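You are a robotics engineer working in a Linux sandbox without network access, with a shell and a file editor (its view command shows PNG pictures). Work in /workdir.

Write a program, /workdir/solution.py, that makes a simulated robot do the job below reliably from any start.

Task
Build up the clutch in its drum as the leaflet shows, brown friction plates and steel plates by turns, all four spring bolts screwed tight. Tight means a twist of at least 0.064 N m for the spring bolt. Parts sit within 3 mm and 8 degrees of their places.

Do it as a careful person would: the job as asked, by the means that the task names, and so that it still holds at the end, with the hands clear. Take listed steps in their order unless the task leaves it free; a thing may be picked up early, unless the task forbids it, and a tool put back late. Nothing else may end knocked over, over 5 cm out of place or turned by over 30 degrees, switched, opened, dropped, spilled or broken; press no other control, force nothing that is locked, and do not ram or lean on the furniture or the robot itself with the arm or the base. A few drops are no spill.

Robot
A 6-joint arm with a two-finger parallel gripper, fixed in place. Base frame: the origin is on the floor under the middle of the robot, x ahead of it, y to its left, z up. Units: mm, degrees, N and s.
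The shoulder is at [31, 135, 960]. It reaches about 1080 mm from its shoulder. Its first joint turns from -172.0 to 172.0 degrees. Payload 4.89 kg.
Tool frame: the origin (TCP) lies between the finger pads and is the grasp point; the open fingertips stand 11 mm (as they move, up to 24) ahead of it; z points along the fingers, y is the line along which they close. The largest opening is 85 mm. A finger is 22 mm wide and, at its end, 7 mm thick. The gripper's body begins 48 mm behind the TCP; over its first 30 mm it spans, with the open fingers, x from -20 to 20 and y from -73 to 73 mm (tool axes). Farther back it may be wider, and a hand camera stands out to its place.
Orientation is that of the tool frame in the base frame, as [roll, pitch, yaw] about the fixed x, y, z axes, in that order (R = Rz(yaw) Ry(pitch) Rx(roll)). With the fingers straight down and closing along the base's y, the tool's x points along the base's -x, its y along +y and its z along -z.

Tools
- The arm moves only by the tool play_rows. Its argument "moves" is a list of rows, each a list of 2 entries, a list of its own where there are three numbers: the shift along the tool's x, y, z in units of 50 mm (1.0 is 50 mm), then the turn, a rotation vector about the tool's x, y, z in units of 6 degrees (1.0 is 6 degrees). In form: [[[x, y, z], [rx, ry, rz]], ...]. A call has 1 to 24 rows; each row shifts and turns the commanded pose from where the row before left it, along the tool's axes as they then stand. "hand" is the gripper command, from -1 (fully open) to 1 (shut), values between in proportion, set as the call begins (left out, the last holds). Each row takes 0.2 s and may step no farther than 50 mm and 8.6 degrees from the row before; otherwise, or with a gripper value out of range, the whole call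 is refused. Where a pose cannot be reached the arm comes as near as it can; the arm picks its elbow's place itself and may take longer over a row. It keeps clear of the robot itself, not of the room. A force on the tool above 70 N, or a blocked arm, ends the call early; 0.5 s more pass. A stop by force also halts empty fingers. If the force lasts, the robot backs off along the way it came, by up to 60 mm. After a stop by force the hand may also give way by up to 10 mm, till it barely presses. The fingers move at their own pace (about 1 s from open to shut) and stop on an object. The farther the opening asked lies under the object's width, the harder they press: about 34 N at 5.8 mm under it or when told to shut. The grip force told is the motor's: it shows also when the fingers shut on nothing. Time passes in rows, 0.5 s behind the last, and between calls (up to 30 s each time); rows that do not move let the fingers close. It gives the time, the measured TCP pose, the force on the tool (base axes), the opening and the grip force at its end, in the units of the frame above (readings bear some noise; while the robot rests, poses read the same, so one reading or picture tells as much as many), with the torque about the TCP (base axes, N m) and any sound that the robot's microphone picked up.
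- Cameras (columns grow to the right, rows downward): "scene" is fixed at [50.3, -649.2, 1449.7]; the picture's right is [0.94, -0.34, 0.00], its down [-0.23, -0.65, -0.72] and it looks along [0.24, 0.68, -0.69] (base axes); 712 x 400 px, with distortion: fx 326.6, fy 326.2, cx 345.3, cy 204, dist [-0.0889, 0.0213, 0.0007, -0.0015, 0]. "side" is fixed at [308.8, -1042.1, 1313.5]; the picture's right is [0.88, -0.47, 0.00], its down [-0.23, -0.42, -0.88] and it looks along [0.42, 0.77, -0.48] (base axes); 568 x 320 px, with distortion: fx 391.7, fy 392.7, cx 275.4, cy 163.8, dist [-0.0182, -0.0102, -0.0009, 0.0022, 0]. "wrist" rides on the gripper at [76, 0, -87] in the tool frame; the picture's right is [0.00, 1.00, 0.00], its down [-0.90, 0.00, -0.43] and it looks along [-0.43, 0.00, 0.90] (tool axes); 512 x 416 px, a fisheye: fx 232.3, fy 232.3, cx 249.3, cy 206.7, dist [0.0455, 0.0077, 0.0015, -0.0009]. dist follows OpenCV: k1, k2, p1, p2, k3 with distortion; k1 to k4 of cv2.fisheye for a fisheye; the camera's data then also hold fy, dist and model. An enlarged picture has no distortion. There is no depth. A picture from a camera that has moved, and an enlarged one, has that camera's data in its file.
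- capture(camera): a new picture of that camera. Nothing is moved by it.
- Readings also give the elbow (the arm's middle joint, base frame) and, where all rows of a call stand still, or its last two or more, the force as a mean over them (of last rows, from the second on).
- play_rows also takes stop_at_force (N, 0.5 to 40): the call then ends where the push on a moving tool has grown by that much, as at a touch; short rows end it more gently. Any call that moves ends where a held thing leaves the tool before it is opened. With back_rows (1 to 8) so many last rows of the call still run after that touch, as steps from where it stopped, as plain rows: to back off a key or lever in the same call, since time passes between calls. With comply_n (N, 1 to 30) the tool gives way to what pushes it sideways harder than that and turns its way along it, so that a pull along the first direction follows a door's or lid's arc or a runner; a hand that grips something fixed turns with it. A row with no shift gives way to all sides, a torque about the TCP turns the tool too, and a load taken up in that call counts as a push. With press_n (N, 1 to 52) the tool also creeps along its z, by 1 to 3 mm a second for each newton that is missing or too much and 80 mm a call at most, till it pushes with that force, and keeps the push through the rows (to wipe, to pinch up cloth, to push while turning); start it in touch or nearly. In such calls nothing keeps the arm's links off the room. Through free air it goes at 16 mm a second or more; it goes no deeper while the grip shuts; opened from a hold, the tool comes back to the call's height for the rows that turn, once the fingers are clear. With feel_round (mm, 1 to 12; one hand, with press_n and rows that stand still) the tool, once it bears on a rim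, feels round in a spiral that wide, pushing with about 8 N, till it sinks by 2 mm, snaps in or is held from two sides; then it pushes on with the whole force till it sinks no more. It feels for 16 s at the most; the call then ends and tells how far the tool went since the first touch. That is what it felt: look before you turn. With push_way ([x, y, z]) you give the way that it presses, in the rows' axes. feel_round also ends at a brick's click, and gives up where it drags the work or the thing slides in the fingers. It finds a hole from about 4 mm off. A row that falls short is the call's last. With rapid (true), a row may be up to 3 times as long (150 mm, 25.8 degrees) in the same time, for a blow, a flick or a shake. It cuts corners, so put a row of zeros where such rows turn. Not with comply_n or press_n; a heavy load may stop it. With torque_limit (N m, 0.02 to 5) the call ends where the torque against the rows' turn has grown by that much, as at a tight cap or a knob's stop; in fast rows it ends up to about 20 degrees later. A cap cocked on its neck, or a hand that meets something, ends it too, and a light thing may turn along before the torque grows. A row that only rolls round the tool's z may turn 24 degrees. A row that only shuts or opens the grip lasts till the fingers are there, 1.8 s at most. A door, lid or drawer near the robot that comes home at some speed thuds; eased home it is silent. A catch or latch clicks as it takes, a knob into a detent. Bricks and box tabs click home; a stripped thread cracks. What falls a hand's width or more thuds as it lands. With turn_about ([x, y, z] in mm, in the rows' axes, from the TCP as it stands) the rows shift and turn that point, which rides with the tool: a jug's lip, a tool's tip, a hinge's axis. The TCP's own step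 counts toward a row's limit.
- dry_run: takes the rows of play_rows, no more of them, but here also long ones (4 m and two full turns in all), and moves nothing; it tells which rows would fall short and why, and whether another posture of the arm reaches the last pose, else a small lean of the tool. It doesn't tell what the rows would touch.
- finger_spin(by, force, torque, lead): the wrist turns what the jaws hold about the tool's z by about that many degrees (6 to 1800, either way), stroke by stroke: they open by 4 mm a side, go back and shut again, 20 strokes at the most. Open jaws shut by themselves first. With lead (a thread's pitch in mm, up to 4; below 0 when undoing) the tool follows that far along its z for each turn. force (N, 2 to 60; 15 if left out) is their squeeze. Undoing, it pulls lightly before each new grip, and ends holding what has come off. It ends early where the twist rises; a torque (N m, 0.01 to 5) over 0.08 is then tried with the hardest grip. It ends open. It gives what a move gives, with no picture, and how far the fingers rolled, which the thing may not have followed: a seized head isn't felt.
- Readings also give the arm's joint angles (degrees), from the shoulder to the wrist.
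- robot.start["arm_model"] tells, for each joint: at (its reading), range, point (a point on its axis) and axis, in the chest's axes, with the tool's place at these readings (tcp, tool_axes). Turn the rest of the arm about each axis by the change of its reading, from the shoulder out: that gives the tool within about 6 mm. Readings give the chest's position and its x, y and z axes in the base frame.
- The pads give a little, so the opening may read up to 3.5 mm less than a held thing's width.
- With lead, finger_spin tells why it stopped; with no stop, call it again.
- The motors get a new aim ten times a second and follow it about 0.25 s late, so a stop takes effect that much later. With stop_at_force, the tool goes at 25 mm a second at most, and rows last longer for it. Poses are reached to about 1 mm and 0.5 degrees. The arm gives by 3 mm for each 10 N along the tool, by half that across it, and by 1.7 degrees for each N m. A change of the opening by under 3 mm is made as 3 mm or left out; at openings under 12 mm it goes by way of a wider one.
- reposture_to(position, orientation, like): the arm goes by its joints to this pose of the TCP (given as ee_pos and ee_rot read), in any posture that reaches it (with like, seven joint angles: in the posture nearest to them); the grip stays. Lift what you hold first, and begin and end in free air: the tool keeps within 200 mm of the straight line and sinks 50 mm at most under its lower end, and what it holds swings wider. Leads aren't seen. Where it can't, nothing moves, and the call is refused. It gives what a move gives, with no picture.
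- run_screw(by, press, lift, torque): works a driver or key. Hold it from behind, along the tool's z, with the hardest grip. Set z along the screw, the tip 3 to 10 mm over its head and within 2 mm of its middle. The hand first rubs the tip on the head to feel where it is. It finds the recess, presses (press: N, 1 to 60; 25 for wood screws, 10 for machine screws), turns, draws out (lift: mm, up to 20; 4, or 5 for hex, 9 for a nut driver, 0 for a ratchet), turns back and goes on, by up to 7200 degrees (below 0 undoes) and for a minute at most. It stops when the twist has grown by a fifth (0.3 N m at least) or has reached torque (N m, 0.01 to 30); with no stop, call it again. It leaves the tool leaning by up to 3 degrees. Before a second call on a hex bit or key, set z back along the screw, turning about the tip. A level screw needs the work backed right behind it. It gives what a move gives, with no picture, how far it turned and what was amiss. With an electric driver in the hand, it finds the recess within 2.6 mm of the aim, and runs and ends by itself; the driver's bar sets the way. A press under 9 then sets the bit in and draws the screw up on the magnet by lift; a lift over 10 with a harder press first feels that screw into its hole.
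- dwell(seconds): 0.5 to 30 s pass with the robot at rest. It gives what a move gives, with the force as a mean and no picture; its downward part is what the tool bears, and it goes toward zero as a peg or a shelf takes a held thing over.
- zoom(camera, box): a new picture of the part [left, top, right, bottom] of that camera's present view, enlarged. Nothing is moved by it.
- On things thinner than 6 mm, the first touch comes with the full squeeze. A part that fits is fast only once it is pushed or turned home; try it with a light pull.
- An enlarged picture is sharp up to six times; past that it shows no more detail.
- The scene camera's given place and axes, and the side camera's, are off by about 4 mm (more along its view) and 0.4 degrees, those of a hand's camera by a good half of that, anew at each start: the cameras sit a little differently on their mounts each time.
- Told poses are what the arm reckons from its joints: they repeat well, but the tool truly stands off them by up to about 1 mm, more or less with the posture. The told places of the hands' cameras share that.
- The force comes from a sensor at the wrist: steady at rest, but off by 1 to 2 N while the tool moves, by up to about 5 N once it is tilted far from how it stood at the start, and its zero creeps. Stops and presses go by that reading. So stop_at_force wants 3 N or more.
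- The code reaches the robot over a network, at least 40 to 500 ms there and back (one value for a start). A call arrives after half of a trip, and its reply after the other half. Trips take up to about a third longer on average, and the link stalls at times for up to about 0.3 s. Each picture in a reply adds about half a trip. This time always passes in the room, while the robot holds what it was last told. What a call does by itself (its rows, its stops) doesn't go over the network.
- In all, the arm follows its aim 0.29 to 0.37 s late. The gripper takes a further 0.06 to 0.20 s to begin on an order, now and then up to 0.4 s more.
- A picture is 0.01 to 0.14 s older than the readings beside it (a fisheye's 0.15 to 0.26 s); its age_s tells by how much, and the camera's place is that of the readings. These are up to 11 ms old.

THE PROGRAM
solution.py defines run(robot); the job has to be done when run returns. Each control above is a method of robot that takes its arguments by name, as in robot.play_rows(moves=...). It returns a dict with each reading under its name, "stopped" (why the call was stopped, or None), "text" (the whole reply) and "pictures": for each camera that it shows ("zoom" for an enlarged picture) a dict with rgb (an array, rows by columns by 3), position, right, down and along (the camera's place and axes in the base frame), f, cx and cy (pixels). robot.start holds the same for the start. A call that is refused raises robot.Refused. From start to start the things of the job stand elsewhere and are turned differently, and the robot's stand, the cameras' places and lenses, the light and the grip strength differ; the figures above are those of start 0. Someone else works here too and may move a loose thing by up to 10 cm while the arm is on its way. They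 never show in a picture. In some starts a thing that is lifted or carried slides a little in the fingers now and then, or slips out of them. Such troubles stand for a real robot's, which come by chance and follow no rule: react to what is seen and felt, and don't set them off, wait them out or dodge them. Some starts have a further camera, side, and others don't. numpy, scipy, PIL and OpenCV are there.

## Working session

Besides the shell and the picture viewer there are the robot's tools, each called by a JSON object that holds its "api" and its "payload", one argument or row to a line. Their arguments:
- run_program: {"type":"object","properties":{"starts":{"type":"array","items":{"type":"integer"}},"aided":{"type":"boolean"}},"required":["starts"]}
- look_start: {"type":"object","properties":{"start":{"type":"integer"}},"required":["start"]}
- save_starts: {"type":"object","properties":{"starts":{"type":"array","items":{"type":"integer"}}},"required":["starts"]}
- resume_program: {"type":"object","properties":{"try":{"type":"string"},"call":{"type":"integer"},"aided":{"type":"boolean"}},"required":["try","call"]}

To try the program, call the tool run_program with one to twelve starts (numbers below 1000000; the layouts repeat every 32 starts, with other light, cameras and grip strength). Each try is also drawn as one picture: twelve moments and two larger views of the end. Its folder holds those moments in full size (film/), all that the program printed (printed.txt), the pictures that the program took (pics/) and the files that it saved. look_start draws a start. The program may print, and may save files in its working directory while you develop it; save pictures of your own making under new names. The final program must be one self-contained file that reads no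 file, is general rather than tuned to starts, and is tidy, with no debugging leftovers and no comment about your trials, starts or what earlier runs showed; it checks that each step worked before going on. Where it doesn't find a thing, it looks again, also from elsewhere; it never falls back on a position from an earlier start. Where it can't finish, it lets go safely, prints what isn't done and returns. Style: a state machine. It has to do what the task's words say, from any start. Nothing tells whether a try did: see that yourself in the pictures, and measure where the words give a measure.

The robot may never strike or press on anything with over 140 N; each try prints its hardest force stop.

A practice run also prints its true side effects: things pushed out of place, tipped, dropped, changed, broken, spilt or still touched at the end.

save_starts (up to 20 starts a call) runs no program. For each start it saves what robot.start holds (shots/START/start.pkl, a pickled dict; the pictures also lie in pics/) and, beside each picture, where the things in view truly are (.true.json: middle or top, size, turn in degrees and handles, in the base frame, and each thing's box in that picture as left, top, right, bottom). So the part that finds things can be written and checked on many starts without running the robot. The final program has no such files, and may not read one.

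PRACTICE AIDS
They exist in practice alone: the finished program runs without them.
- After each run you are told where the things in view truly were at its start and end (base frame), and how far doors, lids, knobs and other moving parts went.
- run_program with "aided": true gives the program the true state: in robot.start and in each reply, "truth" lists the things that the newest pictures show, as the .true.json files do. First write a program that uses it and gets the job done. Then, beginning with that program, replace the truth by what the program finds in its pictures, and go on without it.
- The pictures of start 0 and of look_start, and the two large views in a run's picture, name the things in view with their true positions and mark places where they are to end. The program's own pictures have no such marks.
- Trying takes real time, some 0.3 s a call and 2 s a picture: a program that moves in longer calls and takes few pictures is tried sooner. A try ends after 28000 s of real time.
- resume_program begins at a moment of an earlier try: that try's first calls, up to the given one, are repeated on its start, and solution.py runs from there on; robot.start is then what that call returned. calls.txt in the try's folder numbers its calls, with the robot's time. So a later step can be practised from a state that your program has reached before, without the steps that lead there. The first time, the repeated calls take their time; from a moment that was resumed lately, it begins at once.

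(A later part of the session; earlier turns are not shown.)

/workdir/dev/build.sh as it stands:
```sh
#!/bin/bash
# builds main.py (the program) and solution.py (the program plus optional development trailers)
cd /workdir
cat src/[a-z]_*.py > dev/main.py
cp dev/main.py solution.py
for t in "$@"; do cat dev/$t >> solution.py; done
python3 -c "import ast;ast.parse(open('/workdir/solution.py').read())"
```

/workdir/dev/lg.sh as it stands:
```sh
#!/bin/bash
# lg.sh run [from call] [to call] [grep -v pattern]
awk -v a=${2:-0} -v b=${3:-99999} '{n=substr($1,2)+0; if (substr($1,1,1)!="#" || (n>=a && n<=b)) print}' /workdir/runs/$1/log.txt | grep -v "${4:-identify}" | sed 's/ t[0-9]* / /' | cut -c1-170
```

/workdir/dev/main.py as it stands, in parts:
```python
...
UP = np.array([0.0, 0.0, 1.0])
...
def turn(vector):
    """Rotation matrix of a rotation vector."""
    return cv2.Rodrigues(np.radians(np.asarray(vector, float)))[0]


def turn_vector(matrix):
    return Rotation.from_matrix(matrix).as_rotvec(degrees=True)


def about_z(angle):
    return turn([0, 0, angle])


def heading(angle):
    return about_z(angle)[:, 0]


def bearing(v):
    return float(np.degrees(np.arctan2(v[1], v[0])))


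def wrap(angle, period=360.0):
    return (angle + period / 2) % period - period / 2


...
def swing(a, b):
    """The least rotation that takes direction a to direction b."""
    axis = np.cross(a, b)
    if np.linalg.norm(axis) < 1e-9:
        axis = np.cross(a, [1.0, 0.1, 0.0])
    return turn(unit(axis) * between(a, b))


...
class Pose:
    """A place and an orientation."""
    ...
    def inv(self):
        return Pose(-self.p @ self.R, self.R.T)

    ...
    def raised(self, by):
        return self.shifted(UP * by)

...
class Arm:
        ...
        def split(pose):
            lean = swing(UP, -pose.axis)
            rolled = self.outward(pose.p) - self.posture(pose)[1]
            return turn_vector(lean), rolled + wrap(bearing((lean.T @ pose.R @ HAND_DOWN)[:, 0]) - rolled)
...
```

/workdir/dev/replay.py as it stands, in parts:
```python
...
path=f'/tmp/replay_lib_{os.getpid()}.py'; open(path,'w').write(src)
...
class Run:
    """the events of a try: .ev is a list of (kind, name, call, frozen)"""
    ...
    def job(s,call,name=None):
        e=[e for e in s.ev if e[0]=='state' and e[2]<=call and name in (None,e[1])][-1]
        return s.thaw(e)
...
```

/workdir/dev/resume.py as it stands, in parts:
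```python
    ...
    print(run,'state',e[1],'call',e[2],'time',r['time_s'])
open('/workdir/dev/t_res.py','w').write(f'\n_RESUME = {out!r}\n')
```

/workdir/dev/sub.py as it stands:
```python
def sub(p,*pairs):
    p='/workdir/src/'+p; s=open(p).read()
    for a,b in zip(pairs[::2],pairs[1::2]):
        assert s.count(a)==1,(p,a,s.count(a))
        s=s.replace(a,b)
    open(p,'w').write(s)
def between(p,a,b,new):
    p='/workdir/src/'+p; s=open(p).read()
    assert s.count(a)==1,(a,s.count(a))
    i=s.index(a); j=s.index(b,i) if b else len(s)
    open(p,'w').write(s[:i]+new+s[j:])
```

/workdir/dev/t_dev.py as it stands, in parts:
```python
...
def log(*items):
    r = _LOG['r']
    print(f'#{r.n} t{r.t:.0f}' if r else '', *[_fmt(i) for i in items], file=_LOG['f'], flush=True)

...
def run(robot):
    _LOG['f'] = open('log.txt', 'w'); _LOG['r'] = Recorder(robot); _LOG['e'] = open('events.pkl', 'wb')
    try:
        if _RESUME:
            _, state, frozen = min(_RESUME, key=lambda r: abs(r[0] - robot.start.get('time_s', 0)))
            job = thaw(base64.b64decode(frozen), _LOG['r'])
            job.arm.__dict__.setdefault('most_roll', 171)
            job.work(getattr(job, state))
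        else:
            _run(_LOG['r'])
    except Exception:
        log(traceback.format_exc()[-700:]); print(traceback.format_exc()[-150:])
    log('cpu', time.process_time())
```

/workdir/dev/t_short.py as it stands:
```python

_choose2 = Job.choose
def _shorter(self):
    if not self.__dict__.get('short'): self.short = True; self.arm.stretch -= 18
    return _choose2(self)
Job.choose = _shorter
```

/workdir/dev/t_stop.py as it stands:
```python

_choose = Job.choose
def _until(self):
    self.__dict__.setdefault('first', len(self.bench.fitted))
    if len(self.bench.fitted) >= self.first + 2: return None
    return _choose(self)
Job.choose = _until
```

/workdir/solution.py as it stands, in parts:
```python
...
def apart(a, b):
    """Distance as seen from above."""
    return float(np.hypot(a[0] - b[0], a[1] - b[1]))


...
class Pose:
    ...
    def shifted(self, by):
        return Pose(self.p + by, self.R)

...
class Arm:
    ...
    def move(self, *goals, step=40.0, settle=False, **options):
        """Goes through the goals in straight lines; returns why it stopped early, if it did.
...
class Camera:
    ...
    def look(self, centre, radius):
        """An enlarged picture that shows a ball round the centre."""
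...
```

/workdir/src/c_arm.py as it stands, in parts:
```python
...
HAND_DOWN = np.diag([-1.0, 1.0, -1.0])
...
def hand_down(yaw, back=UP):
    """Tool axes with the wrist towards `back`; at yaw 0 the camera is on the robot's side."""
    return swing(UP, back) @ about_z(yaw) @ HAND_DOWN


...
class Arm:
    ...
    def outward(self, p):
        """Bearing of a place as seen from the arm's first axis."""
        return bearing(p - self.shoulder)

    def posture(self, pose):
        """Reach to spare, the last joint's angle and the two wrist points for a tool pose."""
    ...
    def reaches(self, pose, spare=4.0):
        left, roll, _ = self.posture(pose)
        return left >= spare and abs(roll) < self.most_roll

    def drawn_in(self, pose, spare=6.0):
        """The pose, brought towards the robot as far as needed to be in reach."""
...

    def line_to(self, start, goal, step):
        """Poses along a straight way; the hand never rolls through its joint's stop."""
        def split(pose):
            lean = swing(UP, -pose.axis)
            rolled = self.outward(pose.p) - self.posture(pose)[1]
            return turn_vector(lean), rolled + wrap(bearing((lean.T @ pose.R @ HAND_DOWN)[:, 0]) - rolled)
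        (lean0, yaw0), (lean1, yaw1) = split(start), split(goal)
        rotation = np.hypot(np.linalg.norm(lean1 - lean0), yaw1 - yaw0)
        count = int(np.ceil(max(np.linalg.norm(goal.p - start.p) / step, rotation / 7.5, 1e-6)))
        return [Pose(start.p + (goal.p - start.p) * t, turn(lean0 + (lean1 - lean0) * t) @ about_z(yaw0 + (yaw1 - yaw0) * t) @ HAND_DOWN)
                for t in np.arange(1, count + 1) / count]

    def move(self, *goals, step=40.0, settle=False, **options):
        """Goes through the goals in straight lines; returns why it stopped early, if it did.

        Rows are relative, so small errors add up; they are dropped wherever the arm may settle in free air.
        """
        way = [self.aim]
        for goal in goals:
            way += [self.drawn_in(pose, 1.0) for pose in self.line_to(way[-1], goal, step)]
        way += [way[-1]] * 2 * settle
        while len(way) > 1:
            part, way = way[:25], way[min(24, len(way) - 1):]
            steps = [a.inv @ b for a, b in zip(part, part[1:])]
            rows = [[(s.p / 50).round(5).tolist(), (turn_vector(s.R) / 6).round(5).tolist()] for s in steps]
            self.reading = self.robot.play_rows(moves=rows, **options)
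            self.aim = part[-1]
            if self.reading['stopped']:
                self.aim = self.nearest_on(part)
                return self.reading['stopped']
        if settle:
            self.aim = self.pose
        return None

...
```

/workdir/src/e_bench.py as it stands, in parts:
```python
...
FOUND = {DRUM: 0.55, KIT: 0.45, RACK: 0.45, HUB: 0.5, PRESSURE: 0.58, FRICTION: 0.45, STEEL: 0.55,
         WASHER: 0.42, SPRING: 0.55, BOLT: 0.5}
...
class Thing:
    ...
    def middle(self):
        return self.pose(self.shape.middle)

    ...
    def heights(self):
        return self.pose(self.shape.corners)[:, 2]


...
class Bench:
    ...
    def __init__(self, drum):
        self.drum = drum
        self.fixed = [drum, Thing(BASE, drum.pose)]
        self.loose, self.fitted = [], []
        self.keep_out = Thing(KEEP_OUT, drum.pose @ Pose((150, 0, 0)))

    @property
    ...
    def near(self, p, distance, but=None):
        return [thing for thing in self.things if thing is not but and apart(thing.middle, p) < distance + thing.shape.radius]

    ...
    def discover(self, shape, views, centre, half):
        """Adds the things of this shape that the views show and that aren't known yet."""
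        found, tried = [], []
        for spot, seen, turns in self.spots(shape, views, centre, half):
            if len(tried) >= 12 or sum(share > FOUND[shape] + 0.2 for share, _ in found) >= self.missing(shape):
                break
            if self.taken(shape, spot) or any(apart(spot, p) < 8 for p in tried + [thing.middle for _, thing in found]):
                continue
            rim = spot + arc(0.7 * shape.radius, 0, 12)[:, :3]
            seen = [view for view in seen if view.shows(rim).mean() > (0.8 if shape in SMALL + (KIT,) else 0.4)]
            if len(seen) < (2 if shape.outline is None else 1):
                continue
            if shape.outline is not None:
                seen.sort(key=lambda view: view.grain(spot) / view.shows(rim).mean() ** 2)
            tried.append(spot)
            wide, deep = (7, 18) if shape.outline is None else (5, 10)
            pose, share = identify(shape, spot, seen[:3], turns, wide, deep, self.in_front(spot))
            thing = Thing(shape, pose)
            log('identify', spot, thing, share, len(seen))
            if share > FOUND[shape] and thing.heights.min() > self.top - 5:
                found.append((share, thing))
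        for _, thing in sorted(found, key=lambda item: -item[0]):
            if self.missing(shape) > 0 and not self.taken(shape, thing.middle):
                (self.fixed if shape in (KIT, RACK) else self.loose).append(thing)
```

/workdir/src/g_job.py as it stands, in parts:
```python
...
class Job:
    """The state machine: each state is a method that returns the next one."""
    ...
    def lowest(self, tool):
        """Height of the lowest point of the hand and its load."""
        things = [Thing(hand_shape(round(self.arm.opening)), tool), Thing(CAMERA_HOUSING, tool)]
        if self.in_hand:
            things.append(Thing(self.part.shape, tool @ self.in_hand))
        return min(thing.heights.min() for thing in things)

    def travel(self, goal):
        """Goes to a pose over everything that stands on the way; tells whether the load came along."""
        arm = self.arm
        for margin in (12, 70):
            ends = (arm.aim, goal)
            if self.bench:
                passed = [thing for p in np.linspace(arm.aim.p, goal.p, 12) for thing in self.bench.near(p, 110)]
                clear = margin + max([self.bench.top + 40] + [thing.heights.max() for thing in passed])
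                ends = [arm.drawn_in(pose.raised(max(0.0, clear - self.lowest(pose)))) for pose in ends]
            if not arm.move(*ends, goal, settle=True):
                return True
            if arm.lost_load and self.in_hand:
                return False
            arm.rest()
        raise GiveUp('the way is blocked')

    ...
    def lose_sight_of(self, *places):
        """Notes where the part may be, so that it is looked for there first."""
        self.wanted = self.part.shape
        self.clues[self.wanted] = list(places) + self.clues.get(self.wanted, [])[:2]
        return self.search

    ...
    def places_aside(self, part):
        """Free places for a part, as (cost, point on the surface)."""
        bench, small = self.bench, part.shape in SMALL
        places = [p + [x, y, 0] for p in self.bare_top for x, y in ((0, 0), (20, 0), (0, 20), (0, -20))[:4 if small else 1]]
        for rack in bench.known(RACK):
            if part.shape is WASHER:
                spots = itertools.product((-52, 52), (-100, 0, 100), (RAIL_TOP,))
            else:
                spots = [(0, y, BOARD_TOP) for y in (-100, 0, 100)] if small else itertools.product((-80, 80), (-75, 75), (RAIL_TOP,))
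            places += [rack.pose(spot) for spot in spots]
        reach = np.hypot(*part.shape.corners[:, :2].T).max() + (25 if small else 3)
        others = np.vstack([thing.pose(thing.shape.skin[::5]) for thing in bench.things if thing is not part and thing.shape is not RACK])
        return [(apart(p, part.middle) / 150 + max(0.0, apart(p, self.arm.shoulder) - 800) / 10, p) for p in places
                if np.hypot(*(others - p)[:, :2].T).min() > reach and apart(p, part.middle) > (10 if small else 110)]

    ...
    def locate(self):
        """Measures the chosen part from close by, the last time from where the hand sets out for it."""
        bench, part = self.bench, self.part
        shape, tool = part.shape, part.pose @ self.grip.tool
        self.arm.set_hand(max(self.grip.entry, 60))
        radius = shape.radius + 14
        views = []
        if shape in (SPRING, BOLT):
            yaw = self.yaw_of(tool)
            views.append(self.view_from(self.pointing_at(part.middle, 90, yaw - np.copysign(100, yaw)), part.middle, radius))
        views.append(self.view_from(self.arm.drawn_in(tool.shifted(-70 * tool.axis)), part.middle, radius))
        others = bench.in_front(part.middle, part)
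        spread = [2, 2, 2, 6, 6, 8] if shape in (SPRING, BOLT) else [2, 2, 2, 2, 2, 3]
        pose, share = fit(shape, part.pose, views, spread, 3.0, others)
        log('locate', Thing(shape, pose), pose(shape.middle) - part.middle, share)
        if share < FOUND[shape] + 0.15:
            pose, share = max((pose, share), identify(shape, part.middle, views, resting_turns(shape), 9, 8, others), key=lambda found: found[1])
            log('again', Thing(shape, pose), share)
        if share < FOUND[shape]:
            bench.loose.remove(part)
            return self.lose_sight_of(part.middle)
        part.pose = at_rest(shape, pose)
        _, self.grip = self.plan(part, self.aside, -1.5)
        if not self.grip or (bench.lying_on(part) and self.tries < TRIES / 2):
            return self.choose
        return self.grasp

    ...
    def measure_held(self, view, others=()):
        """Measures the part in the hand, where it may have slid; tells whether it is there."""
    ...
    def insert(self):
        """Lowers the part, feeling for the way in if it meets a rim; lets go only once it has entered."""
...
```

```bash
cd /workdir && dev/lg.sh 032_start229 0 32 | cut -c1-120; dev/build.sh t_dev.py t_res.py t_stop.py t_short.py; sed -i 's/self.first + 2/self.first + 1/' solution.py
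```

```text
#0 choose <steel [919.0 -611.0 757.0] y2 t0.2> False 31.12
#4 locate <steel [917.8 -610.3 757.3] y2 t0.1> [-1.2 0.7 0.3] 1.00
#4 grasp lean 38.00 entry 61.80 cost 9.60 
#8 down False 0.47 [-0.1 0.6 0.3]
#9 gripped 72.50 0.10
#10 carry 8.47 [920.7 -166.0 808.0]
#13 held steel [-1.0 -0.4 0.6] [-0.4 -4.6 0.3] 0.29
#13 slid [3.1 -0.4 -3.0] [2.0 -1.1 2.2] 0.57
#13 carry 9.04 [920.7 -166.0 814.2]
#15 held steel [-1.5 0.4 0.9] [-1.3 0.8 -1.5] 0.20
#15 slid [-9.4 0.4 3.3] [1.5 3.3 -0.3] 0.33
#15 dropped None P[920.8 -161.3 856.0][105.7 -102.0 34.3]
#23 choose <steel [912.5 -606.9 758.5] y10 t0.3> False 23.90
#26 locate <steel [912.7 -607.3 757.7] y10 t0.2> [0.2 -0.4 -0.7] 0.91
#26 grasp lean 38.00 entry 61.80 cost 9.60 
#30 down False 0.74 [-0.6 -0.0 0.5]
#31 gripped 72.50 0.00
#32 carry 7.66 [920.7 -166.0 808.1]
```

{"api": "resume_program", "payload": {
  "try": "031_start229",
  "call": 189
}}

```text
start 229: the program ran to its end; ended at 3353 s after 1065 calls; force stops 0; side effects: none; picture: runs/033_start229/film.png
truly, at the start (base frame, mm): bronze thrust washer middle [710.0, -186.0, 758.0], turned -90.0 degrees; clutch hub middle [752.0, -82.0, 765.0], turned -93.0 degrees; brown friction plate middle [764.0, 239.0, 759.0], turned -95.0 degrees; steel plate middle [968.0, -468.0, 758.0], turned -102.0 degrees; brown friction plate middle [750.0, 90.0, 759.0], turned -85.0 degrees; steel plate middle [918.0, -610.0, 758.0], turned -88.0 degrees; brown friction plate middle [923.0, 225.0, 759.0], turned -75.0 degrees; steel plate middle [767.0, -557.0, 758.0], turned -74.0 degrees; brown friction plate middle [910.0, 75.0, 759.0], turned -65.0 degrees; pressure plate middle [779.0, -507.0, 769.0], turned -12.0 degrees; blue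 clutch spring middle [800.0, -186.0, 760.0], turned -90.0 degrees; blue clutch spring middle [831.0, -240.0, 760.0], turned 128.0 degrees; blue clutch spring middle [861.0, -294.0, 751.0], turned -71.0 degrees; blue clutch spring middle [755.0, -276.0, 760.0], turned -90.0 degrees; spring bolt middle [755.0, -186.0, 765.0], turned -90.0 degrees; spring bolt middle [755.0, -231.0, 765.0], turned -90.0 degrees
truly, at the end (base frame, mm): clutch hub middle [920.0, -165.0, 807.0], turned -91.0 degrees; brown friction plate middle [920.0, -165.0, 799.0], turned -120.0 degrees; brown friction plate middle [750.0, 90.0, 759.0], turned -85.0 degrees; steel plate middle [926.0, -89.0, 782.0], turned 50.0 degrees; brown friction plate middle [920.0, -165.0, 788.0], turned -90.0 degrees; steel plate middle [920.0, -165.0, 796.0], turned -60.0 degrees; brown friction plate middle [920.0, -165.0, 793.0], turned -90.0 degrees; pressure plate middle [751.0, -83.0, 750.0], turned 22.0 degrees; blue clutch spring middle [800.0, -186.0, 760.0], turned -90.0 degrees; blue clutch spring middle [831.0, -240.0, 760.0], turned 128.0 degrees; blue clutch spring middle [861.0, -294.0, 751.0], turned -71.0 degrees; blue clutch spring middle [755.0, -276.0, 760.0], turned -90.0 degrees; spring bolt middle [755.0, -186.0, 765.0], turned -90.0 degrees; spring bolt middle [755.0, -231.0, 765.0], turned -90.0 degrees; spring bolt middle [834.0, 157.0, 757.0], turned -52.0 degrees; spring bolt middle [801.0, -334.0, 761.0], turned 28.0 degrees
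Not finished: the steel plate could not be fitted. Still to be fitted: steel plate, friction plate, pressure plate, spring, spring, spring, spring, bolt, bolt, bolt, bolt.
```

```bash
cd /workdir && grep -v identify runs/033_start229/log.txt | cut -c1-135 | head -60; dev/lg.sh 032_start229 32 44 | cut -c1-120
```

```text
#0 t0 choose <steel [919.0 -611.0 757.0] y2 t0.2> True 39.79
#4 t385 locate <steel [918.0 -610.6 757.2] y2 t0.2> [-1.0 0.5 0.1] 1.00
#4 t385 grasp lean 44.00 entry 19.60 cost 20.80 
#8 t393 down False 0.49 [0.0 -0.0 0.7]
#9 t394 gripped 14.80 32.10
#10 t396 aside 18.02 P[764.3 239.0 758.8][0.0 0.0 18.7]
#12 t403 STOPPED stopped in row 4: the held thing left the tool; the commanded pose is now the measured one
#12 t403 dropped stopped in row 4: the held thing left the tool; the commanded pose is now the measured one P[847.8 -133.4 867.0][20.9 
#25 t428 on clutch <steel [920.4 -165.6 798.7] y-0 t3.4> 0.56
#83 t578 on clutch <steel [920.5 -165.6 799.0] y30 t2.5> 0.64
#99 t619 choose <steel [925.2 -102.6 751.8] y29 t5.6> True 21.06
#102 t645 locate <steel [925.3 -102.6 751.7] y30 t6.3> [0.1 -0.0 -0.1] 0.18
#102 t645 again <steel [934.0 -105.3 751.2] y6 t12.1> 0.29
#116 t676 on clutch <steel [920.2 -165.5 799.0] y-0 t3.6> 0.57
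#178 t840 on clutch <steel [920.4 -165.8 799.2] y29 t2.4> 0.64
#190 t871 choose <steel [925.1 -102.6 751.5] y29 t6.1> True 20.94
#194 t902 locate <steel [925.2 -102.8 750.9] y30 t7.6> [0.1 -0.1 -0.7] 0.17
#194 t902 again <steel [932.8 -104.8 752.6] y5 t10.8> 0.32
#212 t944 on clutch <steel [920.4 -165.8 798.8] y-0 t3.4> 0.58
#278 t1122 on clutch <steel [920.5 -165.5 799.0] y29 t2.8> 0.64
#290 t1153 choose <steel [925.2 -103.2 750.4] y-1 t5.1> True 22.41
#294 t1184 locate <steel [925.1 -103.6 749.6] y-1 t6.0> [-0.2 -0.5 -0.7] 0.11
#294 t1184 again <steel [924.6 -100.9 757.0] y31 t3.4> 0.16
#312 t1227 on clutch <steel [920.4 -165.7 799.2] y-0 t2.8> 0.55
#328 t1269 choose <bolt [710.7 -231.9 765.6] y30 t3.0> True 31.56
#333 t1298 locate <bolt [710.5 -232.3 765.0] y30 t4.9> [-0.2 -0.4 -0.6] 0.69
#333 t1298 grasp lean 18.00 entry 30 cost 22.89 
#338 t1324 down False 0.63 [0.1 -0.2 0.7]
#339 t1326 gripped 20.70 31.80
#340 t1327 aside 11.70 P[835.4 166.7 752.1][54.4 -8.9 38.3]
#346 t1339 choose <steel [741.1 -214.4 752.0] y4 t3.7> False 87.83
#349 t1353 locate <steel [741.3 -215.8 751.5] y4 t3.9> [0.2 -1.5 -0.5] 0.02
#349 t1353 again <steel [740.3 -220.4 754.7] y1 t0.2> 0.03
#367 t1395 on clutch <steel [920.2 -165.8 798.6] y-0 t3.6> 0.56
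#433 t1565 on clutch <steel [920.3 -165.4 799.1] y0 t2.7> 0.59
#465 t1648 choose <steel [925.0 -104.2 745.8] y31 t2.7> True 26.47
#469 t1681 locate <steel [925.0 -104.5 746.1] y35 t2.9> [-0.1 -0.3 0.3] 0.09
#469 t1681 again <steel [938.2 -109.6 741.2] y4 t4.1> 0.24
#487 t1724 on clutch <steel [920.3 -165.7 798.9] y-0 t3.3> 0.57
#553 t1902 on clutch <steel [920.6 -165.6 799.1] y29 t2.3> 0.62
#565 t1933 choose <steel [925.2 -103.4 749.4] y29 t4.5> True 22.61
#569 t1966 locate <steel [925.6 -103.8 749.0] y29 t5.2> [0.5 -0.4 -0.4] 0.13
#569 t1966 again <steel [929.4 -102.8 753.4] y3 t2.7> 0.20
#587 t2009 on clutch <steel [920.3 -165.5 798.8] y-0 t3.4> 0.57
#653 t2186 on clutch <steel [920.5 -165.7 799.5] y29 t2.4> 0.64
#665 t2218 choose <steel [925.1 -103.3 749.3] y29 t4.6> True 22.56
#669 t2251 locate <steel [925.1 -104.3 748.8] y28 t5.6> [0.0 -0.9 -0.5] 0.13
#669 t2251 again <steel [937.1 -107.9 748.1] y7 t12.7> 0.28
#687 t2294 on clutch <steel [920.5 -165.7 798.6] y-0 t3.6> 0.58
#753 t2469 on clutch <steel [920.3 -166.0 799.1] y28 t0.9> 0.64
#765 t2501 choose <steel [925.4 -102.3 751.9] y29 t5.5> True 21.18
#769 t2535 locate <steel [925.0 -102.8 751.5] y31 t7.0> [-0.4 -0.5 -0.4] 0.16
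#769 t2535 again <steel [936.5 -107.7 748.7] y6 t12.8> 0.29
#787 t2578 on clutch <steel [920.4 -165.8 798.8] y-0 t3.2> 0.54
#853 t2756 on clutch <steel [920.5 -165.5 799.0] y29 t2.7> 0.64
#865 t2788 choose <steel [925.1 -102.3 752.7] y-1 t7.0> True 14.97
#868 t2812 locate <steel [924.4 -103.2 751.8] y-2 t8.9> [-0.7 -0.9 -0.8] 0.23
#868 t2812 again <steel [927.2 -104.5 744.3] y27 t3.9> 0.32
#886 t2856 on clutch <steel [920.4 -165.6 798.7] y-0 t3.7> 0.56
#952 t3032 on clutch <steel [920.3 -165.6 799.8] y29 t2.6> 0.67
#32 carry 7.66 [920.7 -166.0 808.1]
#34 held steel [0.5 -0.9 -1.3] [0.4 1.2 0.1] 0.53
#34 slid [0.2 -0.7 -2.3] [-0.1 -0.1 0.1] 0.79
#34 place [-0.2 0.2 0.2] 0.70
#36 insert False 0.35 [-0.0 0.2 0.3] [0.1 -0.7 -2.9]
#43 verify steel [0.2 0.1 0.3] 0.04 -0.04 0.88
#43 hub 0.18 0.86
#43 choose <friction [751.1 89.3 758.6] y5 t0.2> False 5.21
```

View /workdir/runs/033_start229/film.png

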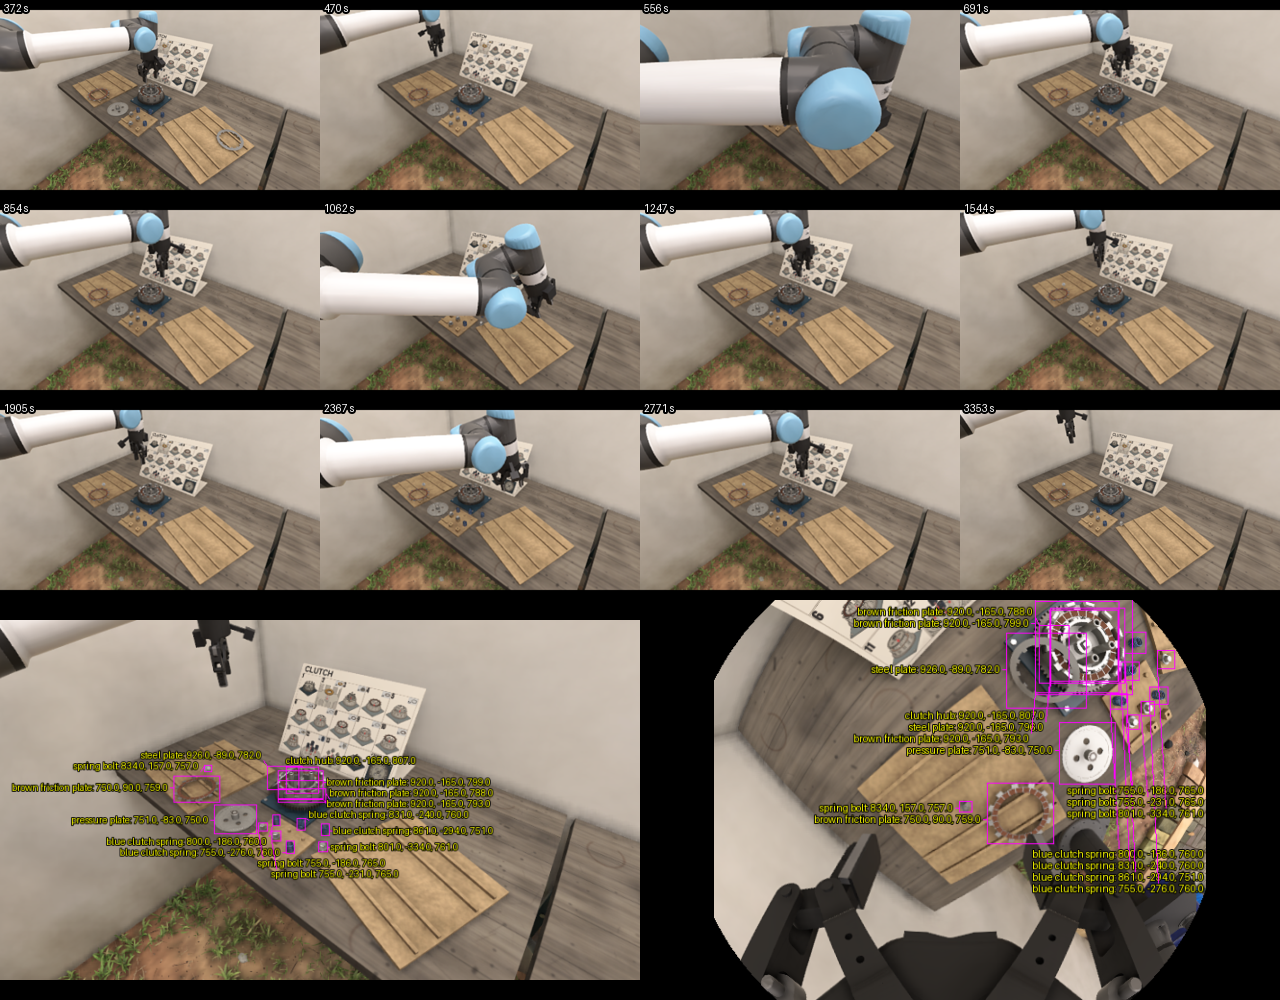

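```bash
cd /workdir && cat > dev/t_exp.py <<'E'

_pa = Job.put_aside
def _watch(self):
    arm = self.arm
    for by in ([0, 0, 0], [0, 0, 50], [-150, 130, 0], [0, 120, 0], [0, -120, 0]):
        if arm.move(arm.aim.shifted(by), settle=True): return None
        log('EXP', self.measure_held(self.camera.look((arm.pose @ self.in_hand).p, 78)), (arm.pose @ self.in_hand).tilt, arm.opening)
    return _pa(self)
Job.put_aside = _watch
Job.dropped = lambda self: None
E
cat > /tmp/e.py <<'E'
import sys; sys.path.insert(0,'/workdir/dev')
from sub import *
sub('g_job.py','''        return [(apart(p, part.middle) / 150 + max(0.0, apart(p, self.arm.shoulder) - 800) / 10, p) for p in places
''','''        handy = 800 if small else 900
        return [(apart(p, part.middle) / 100 + max(0.0, apart(p, self.arm.shoulder) - handy) / 10, p) for p in places
''')
E
python3 /tmp/e.py; dev/build.sh t_dev.py t_res.py t_stop.py t_short.py t_exp.py; sed -i 's/self.first + 2/self.first + 1/' solution.py
```

```text
(no output)
```

{"api": "resume_program", "payload": {
  "try": "031_start229",
  "call": 189
}}

```text
start 229: the program ran to its end; ended at 455 s after 47 calls; force stops 0; side effects: none; picture: runs/034_start229/film.png
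truly, at the start (base frame, mm): bronze thrust washer middle [710.0, -186.0, 758.0], turned -90.0 degrees; clutch hub middle [752.0, -82.0, 765.0], turned -93.0 degrees; brown friction plate middle [764.0, 239.0, 759.0], turned -95.0 degrees; steel plate middle [968.0, -468.0, 758.0], turned -102.0 degrees; brown friction plate middle [750.0, 90.0, 759.0], turned -85.0 degrees; steel plate middle [918.0, -610.0, 758.0], turned -88.0 degrees; brown friction plate middle [923.0, 225.0, 759.0], turned -75.0 degrees; steel plate middle [767.0, -557.0, 758.0], turned -74.0 degrees; brown friction plate middle [910.0, 75.0, 759.0], turned -65.0 degrees; pressure plate middle [779.0, -507.0, 769.0], turned -12.0 degrees; blue clutch spring middle [800.0, -186.0, 760.0], turned -90.0 degrees; blue clutch spring middle [831.0, -240.0, 760.0], turned 128.0 degrees; blue clutch spring middle [861.0, -294.0, 751.0], turned -71.0 degrees; blue clutch spring middle [755.0, -276.0, 760.0], turned -90.0 degrees; spring bolt middle [755.0, -186.0, 765.0], turned -90.0 degrees; spring bolt middle [755.0, -231.0, 765.0], turned -90.0 degrees
truly, at the end (base frame, mm): clutch hub middle [920.0, -165.0, 807.0], turned -90.0 degrees; brown friction plate middle [920.0, -165.0, 799.0], turned -120.0 degrees; steel plate middle [920.0, -165.0, 790.0], turned -90.0 degrees; brown friction plate middle [750.0, 90.0, 759.0], turned -85.0 degrees; steel plate middle [920.0, -165.0, 801.0], turned -60.0 degrees; brown friction plate middle [920.0, -165.0, 788.0], turned -90.0 degrees; steel plate middle [920.0, -165.0, 796.0], turned -60.0 degrees; brown friction plate middle [920.0, -165.0, 793.0], turned -90.0 degrees; pressure plate middle [751.0, -83.0, 750.0], turned 22.0 degrees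; blue clutch spring middle [800.0, -186.0, 760.0], turned -90.0 degrees; blue clutch spring middle [831.0, -240.0, 760.0], turned 128.0 degrees; blue clutch spring middle [861.0, -294.0, 751.0], turned -71.0 degrees; blue clutch spring middle [755.0, -276.0, 760.0], turned -90.0 degrees; spring bolt middle [755.0, -186.0, 765.0], turned -90.0 degrees; spring bolt middle [755.0, -231.0, 765.0], turned -90.0 degrees; spring bolt middle [710.0, -231.0, 765.0], turned -90.0 degrees
```

```bash
cd /workdir && grep -v identify runs/034_start229/log.txt | cut -c1-135 | head -60
```

```text
#0 t0 choose <steel [919.0 -611.0 757.0] y2 t0.2> True 39.79
#4 t385 locate <steel [918.0 -610.6 757.1] y2 t0.1> [-1.1 0.4 0.0] 1.00
#4 t385 grasp lean 44.00 entry 19.60 cost 20.80 
#8 t393 down False 0.18 [0.1 -0.1 0.4]
#9 t394 gripped 14.80 32.10
#12 t397 held steel [-0.2 -0.8 -1.2] [-0.7 -0.1 -0.1] 0.99
#12 t397 EXP True 0.40 14.80
#14 t399 held steel [-0.0 -0.1 0.0] [-0.1 0.0 -0.0] 0.98
#14 t399 EXP True 0.49 14.80
#16 t401 held steel [0.0 0.0 -0.0] [0.1 -0.0 0.0] 0.99
#16 t401 EXP True 0.77 14.80
#18 t403 held steel [0.1 -0.0 -0.1] [0.1 -0.0 0.1] 0.97
#18 t403 EXP True 0.56 14.80
#20 t405 held steel [-0.1 0.0 0.1] [-0.1 0.1 -0.1] 0.99
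#20 t405 EXP True 0.74 14.80
#20 t405 aside 13.02 P[766.9 -557.0 759.2][0.0 0.0 21.3]
#26 t414 choose <steel [766.8 -556.6 757.8] y21 t0.1> False 6.30
#30 t424 locate <steel [768.3 -558.0 757.4] y22 t0.3> [1.4 -1.3 -0.4] 1.00
#30 t424 grasp lean 2.00 entry 61.80 cost 2.40 
#34 t433 down False -0.27 [0.3 0.1 -0.3]
#35 t434 gripped 73.30 0.10
#36 t436 carry 0.24 [920.7 -166.0 808.9]
#38 t440 held steel [0.3 -0.9 -1.7] [-0.0 -0.4 0.1] 0.81
#38 t440 place [-0.1 -0.3 0.2] 0.81
#40 t444 insert False 0.00 [-0.0 0.7 0.0] [-0.3 -0.3 -1.0]
#47 t455 verify steel [-0.2 0.2 0.3] 0.30 -0.15 0.83
#47 t455 hub 0.21 0.87
#47 t455 cpu 4.61
```

```bash
cd /workdir && cat > dev/slips.py <<'E'
import sys,re,glob,numpy as np
def vecs(l): return [np.array(v.split(),float) for v in re.findall(r'\[([-\d. ]+)\]',l)]
lifts=0
for f in sorted(glob.glob('/workdir/runs/*/log.txt')):
    if int(f.split('/')[-2][:3])<int(sys.argv[1]): continue
    L=[l for l in open(f) if l[0]=='#' and len(l.split())>2]; src=None
    for i,l in enumerate(L):
        w=l.split(); k=w[2]
        if k in('locate','again'): src=vecs(l)[0]; name=w[3][1:]
        if k=='gripped': lifts+=1; g=w[3:5]; t0=float(w[1][1:])
        if k=='dropped' and src is not None:
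            p=vecs(l)[0]; nxt=next((x for x in L[i:] if x.split()[2]=='choose'),'')
            print(f.split('/')[-2],w[0],name,g,'felt' if 'left' in l else 'seen',np.round(p-src),f'dt{float(w[1][1:])-t0:.0f}','->',' '.join(nxt.split()[3:4]),np.round(vecs(nxt)[0]-src) if nxt else '')
print(lifts)
E
python3 dev/slips.py 14
```

```text
014_start12 #41 washer ['38.00', '43.30'] seen [210.  22.  86.] dt5 -> <washer [211.  22.  29.]
016_start106 #112 steel ['72.50', '0.00'] seen [-12. 221. 100.] dt5 -> <steel [-0.  2.  0.]
016_start106 #131 steel ['71.90', '0.00'] seen [-12. 219.  99.] dt5 -> <steel [-0.  1.  0.]
016_start106 #150 steel ['72.50', '0.10'] seen [-12. 217. 101.] dt4 -> <steel [-2.  1. -0.]
016_start106 #169 steel ['71.90', '0.10'] seen [-12. 216. 100.] dt5 -> <steel [-1.  0. -0.]
016_start106 #188 steel ['71.90', '0.10'] seen [-12. 215. 101.] dt5 -> <steel [-0.  1.  1.]
016_start106 #207 steel ['71.90', '0.00'] seen [-10. 214. 101.] dt5 -> <steel [-0.  0.  0.]
016_start106 #226 steel ['71.90', '0.10'] seen [-11. 213. 102.] dt4 -> <steel [-1.  1.  1.]
016_start106 #245 steel ['71.90', '0.00'] seen [-11. 212. 100.] dt4 -> <steel [ 0. -0. -0.]
016_start106 #264 steel ['71.90', '0.00'] seen [-11. 213. 100.] dt4 -> <steel [-1.  1.  0.]
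016_start106 #283 steel ['71.90', '0.10'] seen [-11. 212. 101.] dt5 -> <steel [-1.  1.  1.]
016_start106 #302 steel ['71.90', '0.10'] seen [-10. 209. 101.] dt5 -> <steel [-0.  1.  0.]
016_start106 #321 steel ['71.90', '0.10'] seen [-10. 208. 101.] dt5 ->  
016_start37 #86 friction ['78.50', '0.30'] seen [  -0. -389.   97.] dt5 -> <friction [-159.   14.   -0.]
016_start41 #358 spring ['18.80', '17.30'] felt [ 28.  13. 119.] dt3 ->  
016_start44 #93 friction ['78.00', '0.10'] seen [  -4. -425.   97.] dt5 -> <friction [  13. -149.    0.]
016_start70 #53 washer ['37.20', '20.00'] felt [ 0. -0. 43.] dt2 -> <washer [-34.   0. -15.]
020_start106 #122 friction ['78.90', '0.00'] seen [  -3. -254.   93.] dt4 -> <friction [-175.  131.   -1.]
020_start107 #351 pressure ['20.80', '36.00'] felt [ 20. -10. 126.] dt3 -> <pressure [ 1. -1.  0.]
020_start141 #134 friction ['77.70', '0.00'] seen [  21. -400.   95.] dt5 -> <friction [-153. -156.   -2.]
020_start141 #193 friction ['78.40', '0.40'] seen [  22. -398.   96.] dt5 -> <friction [   7. -149.   -2.]
020_start142 #75 hub ['63.70', '34.80'] felt [ 56. -30. 104.] dt3 -> <hub [-7. -0.  0.]
020_start163 #333 spring ['18.70', '6.10'] felt [-0.  0. 45.] dt1 -> <spring [0. 0. 1.]
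020_start163 #667 bolt ['20.90', '22.20'] felt [-0. 25. 70.] dt4 -> <bolt [-0. 16. -1.]
020_start32 #219 friction ['78.90', '0.60'] seen [ 127. -420.   98.] dt6 -> <friction [ 0. -3. -0.]
020_start37 #90 friction ['78.50', '0.00'] seen [ 158. -403.   95.] dt5 -> <friction [160. -14.   0.]
020_start44 #353 bolt ['12.00', '26.40'] felt [ 0.  1. 52.] dt2 -> <bolt [ -3. 119.  13.]
020_start70 #48 washer ['37.50', '22.40'] felt [57.  6. 90.] dt3 -> <washer [-39.  -6. -12.]
025_start70 #76 washer ['35.10', '19.10'] felt [-1. -0. 39.] dt1 -> <washer [-0. -1. -1.]
028_start70 #25 washer ['35.70', '17.90'] felt [ 0.  0. 38.] dt1 -> <washer [ 0. -1.  1.]
028_start70 #57 washer ['35.10', '18.60'] felt [-0. -0. 38.] dt1 -> <washer [-0. -1.  2.]
030_start224 #64 hub ['63.60', '23.30'] felt [192. -87. 104.] dt5 -> <hub [58. -6.  3.]
031_start224 #238 pressure ['20.90', '22.80'] felt [ 32.  48. 108.] dt4 -> <pressure [ 2. -1. -0.]
031_start224 #255 pressure ['20.90', '22.60'] felt [-0.  1. 44.] dt1 -> <pressure [-0.  0. -0.]
031_start227 #166 friction ['78.40', '0.20'] seen [ 126. -422.  101.] dt6 -> <friction [160.  -7.   0.]
031_start236 #216 friction ['79.20', '0.20'] seen [ 141. -261.   97.] dt5 -> <friction [ 0.  0. -0.]
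031_start236 #373 bolt ['12.40', '25.90'] felt [ 68.  61. 135.] dt3 -> <bolt [ -3. 119.  13.]
032_start229 #15 steel ['72.50', '0.10'] seen [  3. 449.  99.] dt15 -> <steel [-5.  3.  1.]
033_start229 #12 steel ['14.80', '32.10'] felt [-70. 477. 110.] dt9 -> <steel [  7. 508.  -5.]
772
```

```bash
cd /workdir && cat > /tmp/e.py <<'E'
import sys; sys.path.insert(0,'/workdir/dev')
from sub import *
between('c_arm.py','    def line_to(self','    def move(self','''    def line_to(self, start, goal, step):
        """Poses along a straight way; the hand never rolls through its joint's stop.

        Its lean either stays as it is or turns along with it, whichever suits the two ends better.
        """
        def split(pose):
            lean = swing(UP, -pose.axis)
            rolled = self.outward(pose.p) - self.posture(pose)[1]
            return turn_vector(lean), rolled + wrap(bearing((lean.T @ pose.R @ HAND_DOWN)[:, 0]) - rolled)
        (lean0, yaw0), (lean1, yaw1) = split(start), split(goal)
        along = min((0.0, yaw1 - yaw0), key=lambda angle: np.linalg.norm(lean1 - about_z(angle) @ lean0))
        change = about_z(-along) @ lean1 - lean0
        rotation = np.hypot(np.linalg.norm(change), yaw1 - yaw0)
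        count = int(np.ceil(max(np.linalg.norm(goal.p - start.p) / step, rotation / 7.5, 1e-6)))
        return [Pose(start.p + (goal.p - start.p) * t,
                     turn(about_z(along * t) @ (lean0 + change * t)) @ about_z(yaw0 + (yaw1 - yaw0) * t) @ HAND_DOWN)
                for t in np.arange(1, count + 1) / count]

''')
sub('g_job.py','''                passed = [thing for p in np.linspace(arm.aim.p, goal.p, 12) for thing in self.bench.near(p, 110)]
                clear = margin + max([self.bench.top + 40] + [thing.heights.max() for thing in passed])
                ends = [arm.drawn_in(pose.raised(max(0.0, clear - self.lowest(pose)))) for pose in ends]
''','''                way = [arm.drawn_in(pose) for pose in [arm.aim] + arm.line_to(arm.aim, goal, 60)]
                passed = {thing for pose in way for thing in self.bench.near(pose.p, 110)}
                clear = margin + max([self.bench.top + 40] + [thing.heights.max() for thing in passed])
                height = clear + max(pose.p[2] - self.lowest(pose) for pose in way)
                ends = [arm.drawn_in(pose.raised(max(0.0, height - pose.p[2]))) for pose in ends]
''','''            bench.loose.remove(part)
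            return self.lose_sight_of(part.middle)
''','''            bench.loose.remove(part)
            bench.not_there.append(part)
            return self.lose_sight_of(part.middle)
''')
sub('e_bench.py','''        self.loose, self.fitted = [], []
''','''        self.loose, self.fitted = [], []
        self.not_there = []     # finds that a closer look did not bear out
''','''            if share > FOUND[shape] and thing.heights.min() > self.top - 5:
''','''            doubts = sum(old.shape is shape and apart(old.middle, thing.middle) < 8 for old in self.not_there)
            if share > FOUND[shape] + 0.12 * max(0, doubts - 1) and thing.heights.min() > self.top - 5:
''')
E
python3 /tmp/e.py; sed -i "s/job.arm.__dict__.setdefault('most_roll', 171)/job.arm.__dict__.setdefault('most_roll', 171); job.bench.__dict__.setdefault('not_there', [])/" dev/t_dev.py
cat > /tmp/a.py <<'E'
import sys; sys.path.insert(0,'/workdir/dev')
from replay import *
R=Run('033_start229'); job=R.job(10,'put_aside'); arm=job.arm
# what the old way did to the plate, and the worst row of the new way
rows=[r for r in R.rec[11:13]]
pose=arm.aim; low=[]
for _,kw,_ in rows:
    for s,t in kw['moves']:
        pose=pose@L.Pose(np.array(s)*50,L.turn(np.array(t)*6)); held=L.Thing(L.STEEL,pose@job.in_hand); low.append((*held.middle[:2].round(),round(held.pose.tilt),round(held.heights.min())))
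print(low[::4])
rng=np.random.default_rng(0); worst=0; ends=0
for i in range(400):
    P=[L.Pose([rng.uniform(600,900),rng.uniform(-500,400),850],L.hand_down(rng.uniform(-180,180),L.turn(rng.uniform(0,58)*L.heading(rng.uniform(0,360)))@L.UP)) for k in (0,1)]
    w=[P[0]]+arm.line_to(*P,40)
    worst=max(worst,max(np.linalg.norm(L.turn_vector((a.inv@b).R)) for a,b in zip(w,w[1:]))); ends=max(ends,np.abs(w[-1].R-P[1].R).max())
    d=[arm.drawn_in(p,1.0) for p in w]; step=max(np.linalg.norm(a.p-b.p) for a,b in zip(d,d[1:]))
    if step>49 and all(arm.reaches(p) for p in P): print('step',step)
print(worst,ends)
E
python3 /tmp/a.py; grep -h -B1 -A0 " again " runs/0{14,16,20,31}_*/log.txt | grep again | awk '$NF<0.45' | cut -c1-90 | head -20
```

```text
[(np.float64(918.0), np.float64(-611.0), 0, 811), (np.float64(920.0), np.float64(-567.0), 15, 843), (np.float64(927.0), np.float64(-498.0), 34, 842), (np.float64(932.0), np.float64(-418.0), 51, 839), (np.float64(932.0), np.float64(-330.0), 67, 835), (np.float64(922.0), np.float64(-239.0), 79, 826), (np.float64(903.0), np.float64(-152.0), 86, 813), (np.float64(875.0), np.float64(-73.0), 87, 798), (np.float64(843.0), np.float64(-5.0), 81, 782), (np.float64(812.0), np.float64(50.0), 70, 772), (np.float64(787.0), np.float64(97.0), 56, 773), (np.float64(770.0), np.float64(140.0), 38, 787)]
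8.451959986791575 1.4988010832439613e-15
#337 t956 again <steel [631.6 -268.6 745.4] y12 t1.9> 0.00
#257 t547 again <pressure [744.4 -74.9 749.2] y3 t1.4> 0.21
#205 t462 again <steel [768.5 101.0 756.2] y20 t1.0> 0.03
#463 t1076 again <spring [869.5 -235.7 749.7] y44 t32.1> 0.21
#632 t1602 again <bolt [737.5 -78.9 764.0] y-140 t82.1> 0.11
#531 t1401 again <bolt [979.1 -180.0 734.6] y-9 t53.6> 0.19
#481 t1467 again <bolt [651.9 -180.5 758.5] y123 t46.6> 0.21
```

```bash
cd /workdir && cat > /tmp/e.py <<'E'
import sys; sys.path.insert(0,'/workdir/dev')
from sub import *
sub('c_arm.py','''            way += [self.drawn_in(pose, 1.0) for pose in self.line_to(way[-1], goal, step)]
''','''            for pose in self.line_to(way[-1], goal, step):
                way += self.line_to(way[-1], self.drawn_in(pose, 1.0), 48, 8.0)
''','def line_to(self, start, goal, step):','def line_to(self, start, goal, step, angle_step=7.2):','rotation / 7.5','rotation / angle_step')
E
python3 /tmp/e.py; for f in runs/0{14,16,20,31}_*/log.txt; do grep -n " again " $f | awk '$NF<0.45' | while read l; do n=${l%%:*}; echo "$f $l" | cut -c1-100; grep -v identify <(head -$n $f) | grep -E "dropped|aside|choose" | tail -2 | cut -c1-90; done; done
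```

```text
runs/014_start0/log.txt 235:#337 t956 again <steel [631.6 -268.6 745.4] y12 t1.9> 0.00
#329 t913 aside inf None
#334 t921 choose <steel [631.6 -268.6 745.4] y12 t1.9> False 43.91
runs/020_start106/log.txt 156:#257 t547 again <pressure [744.4 -74.9 749.2] y3 t1.4> 0.21
#244 t522 choose <pressure [745.3 -84.7 753.9] y93 t0.0> False 0.24
#254 t541 choose <pressure [745.2 -84.4 750.9] y93 t0.1> False 0.77
runs/020_start107/log.txt 121:#205 t462 again <steel [768.5 101.0 756.2] y20 t1.0> 0.03
#195 t439 aside 14.69 P[764.0 94.6 757.7][-0.0 -0.0 -142.4]
#202 t456 choose <steel [763.4 94.1 756.6] y-143 t0.2> False 5.91
runs/020_start107/log.txt 315:#463 t1076 again <spring [869.5 -235.7 749.7] y44 t32.1> 0.21
#426 t996 choose <spring [755.8 -275.6 759.0] y-6 t1.1> False 0.05
#458 t1065 choose <spring [870.1 -240.7 758.5] y-10 t2.4> False 0.98
runs/020_start163/log.txt 302:#632 t1602 again <bolt [737.5 -78.9 764.0] y-140 t82.1> 0.11
#614 t1566 choose <bolt [727.8 -73.6 760.7] y10 t2.5> False 0.67
#627 t1591 choose <bolt [728.5 -74.6 761.0] y10 t0.0> False 1.69
runs/020_start32/log.txt 281:#531 t1401 again <bolt [979.1 -180.0 734.6] y-9 t53.6> 0.19
#483 t1273 choose <bolt [626.3 -147.9 747.7] y-115 t57.5> False 16.85
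#526 t1379 choose <bolt [971.9 -185.8 743.3] y16 t59.7> True 72.61
runs/031_start239/log.txt 268:#481 t1467 again <bolt [651.9 -180.5 758.5] y123 t46.6> 0.21
#471 t1446 aside 26.86 P[656.4 -168.6 755.0][31.9 145.3 96.6]
#476 t1456 choose <bolt [659.0 -157.6 764.1] y176 t114.1> True 33.50
```

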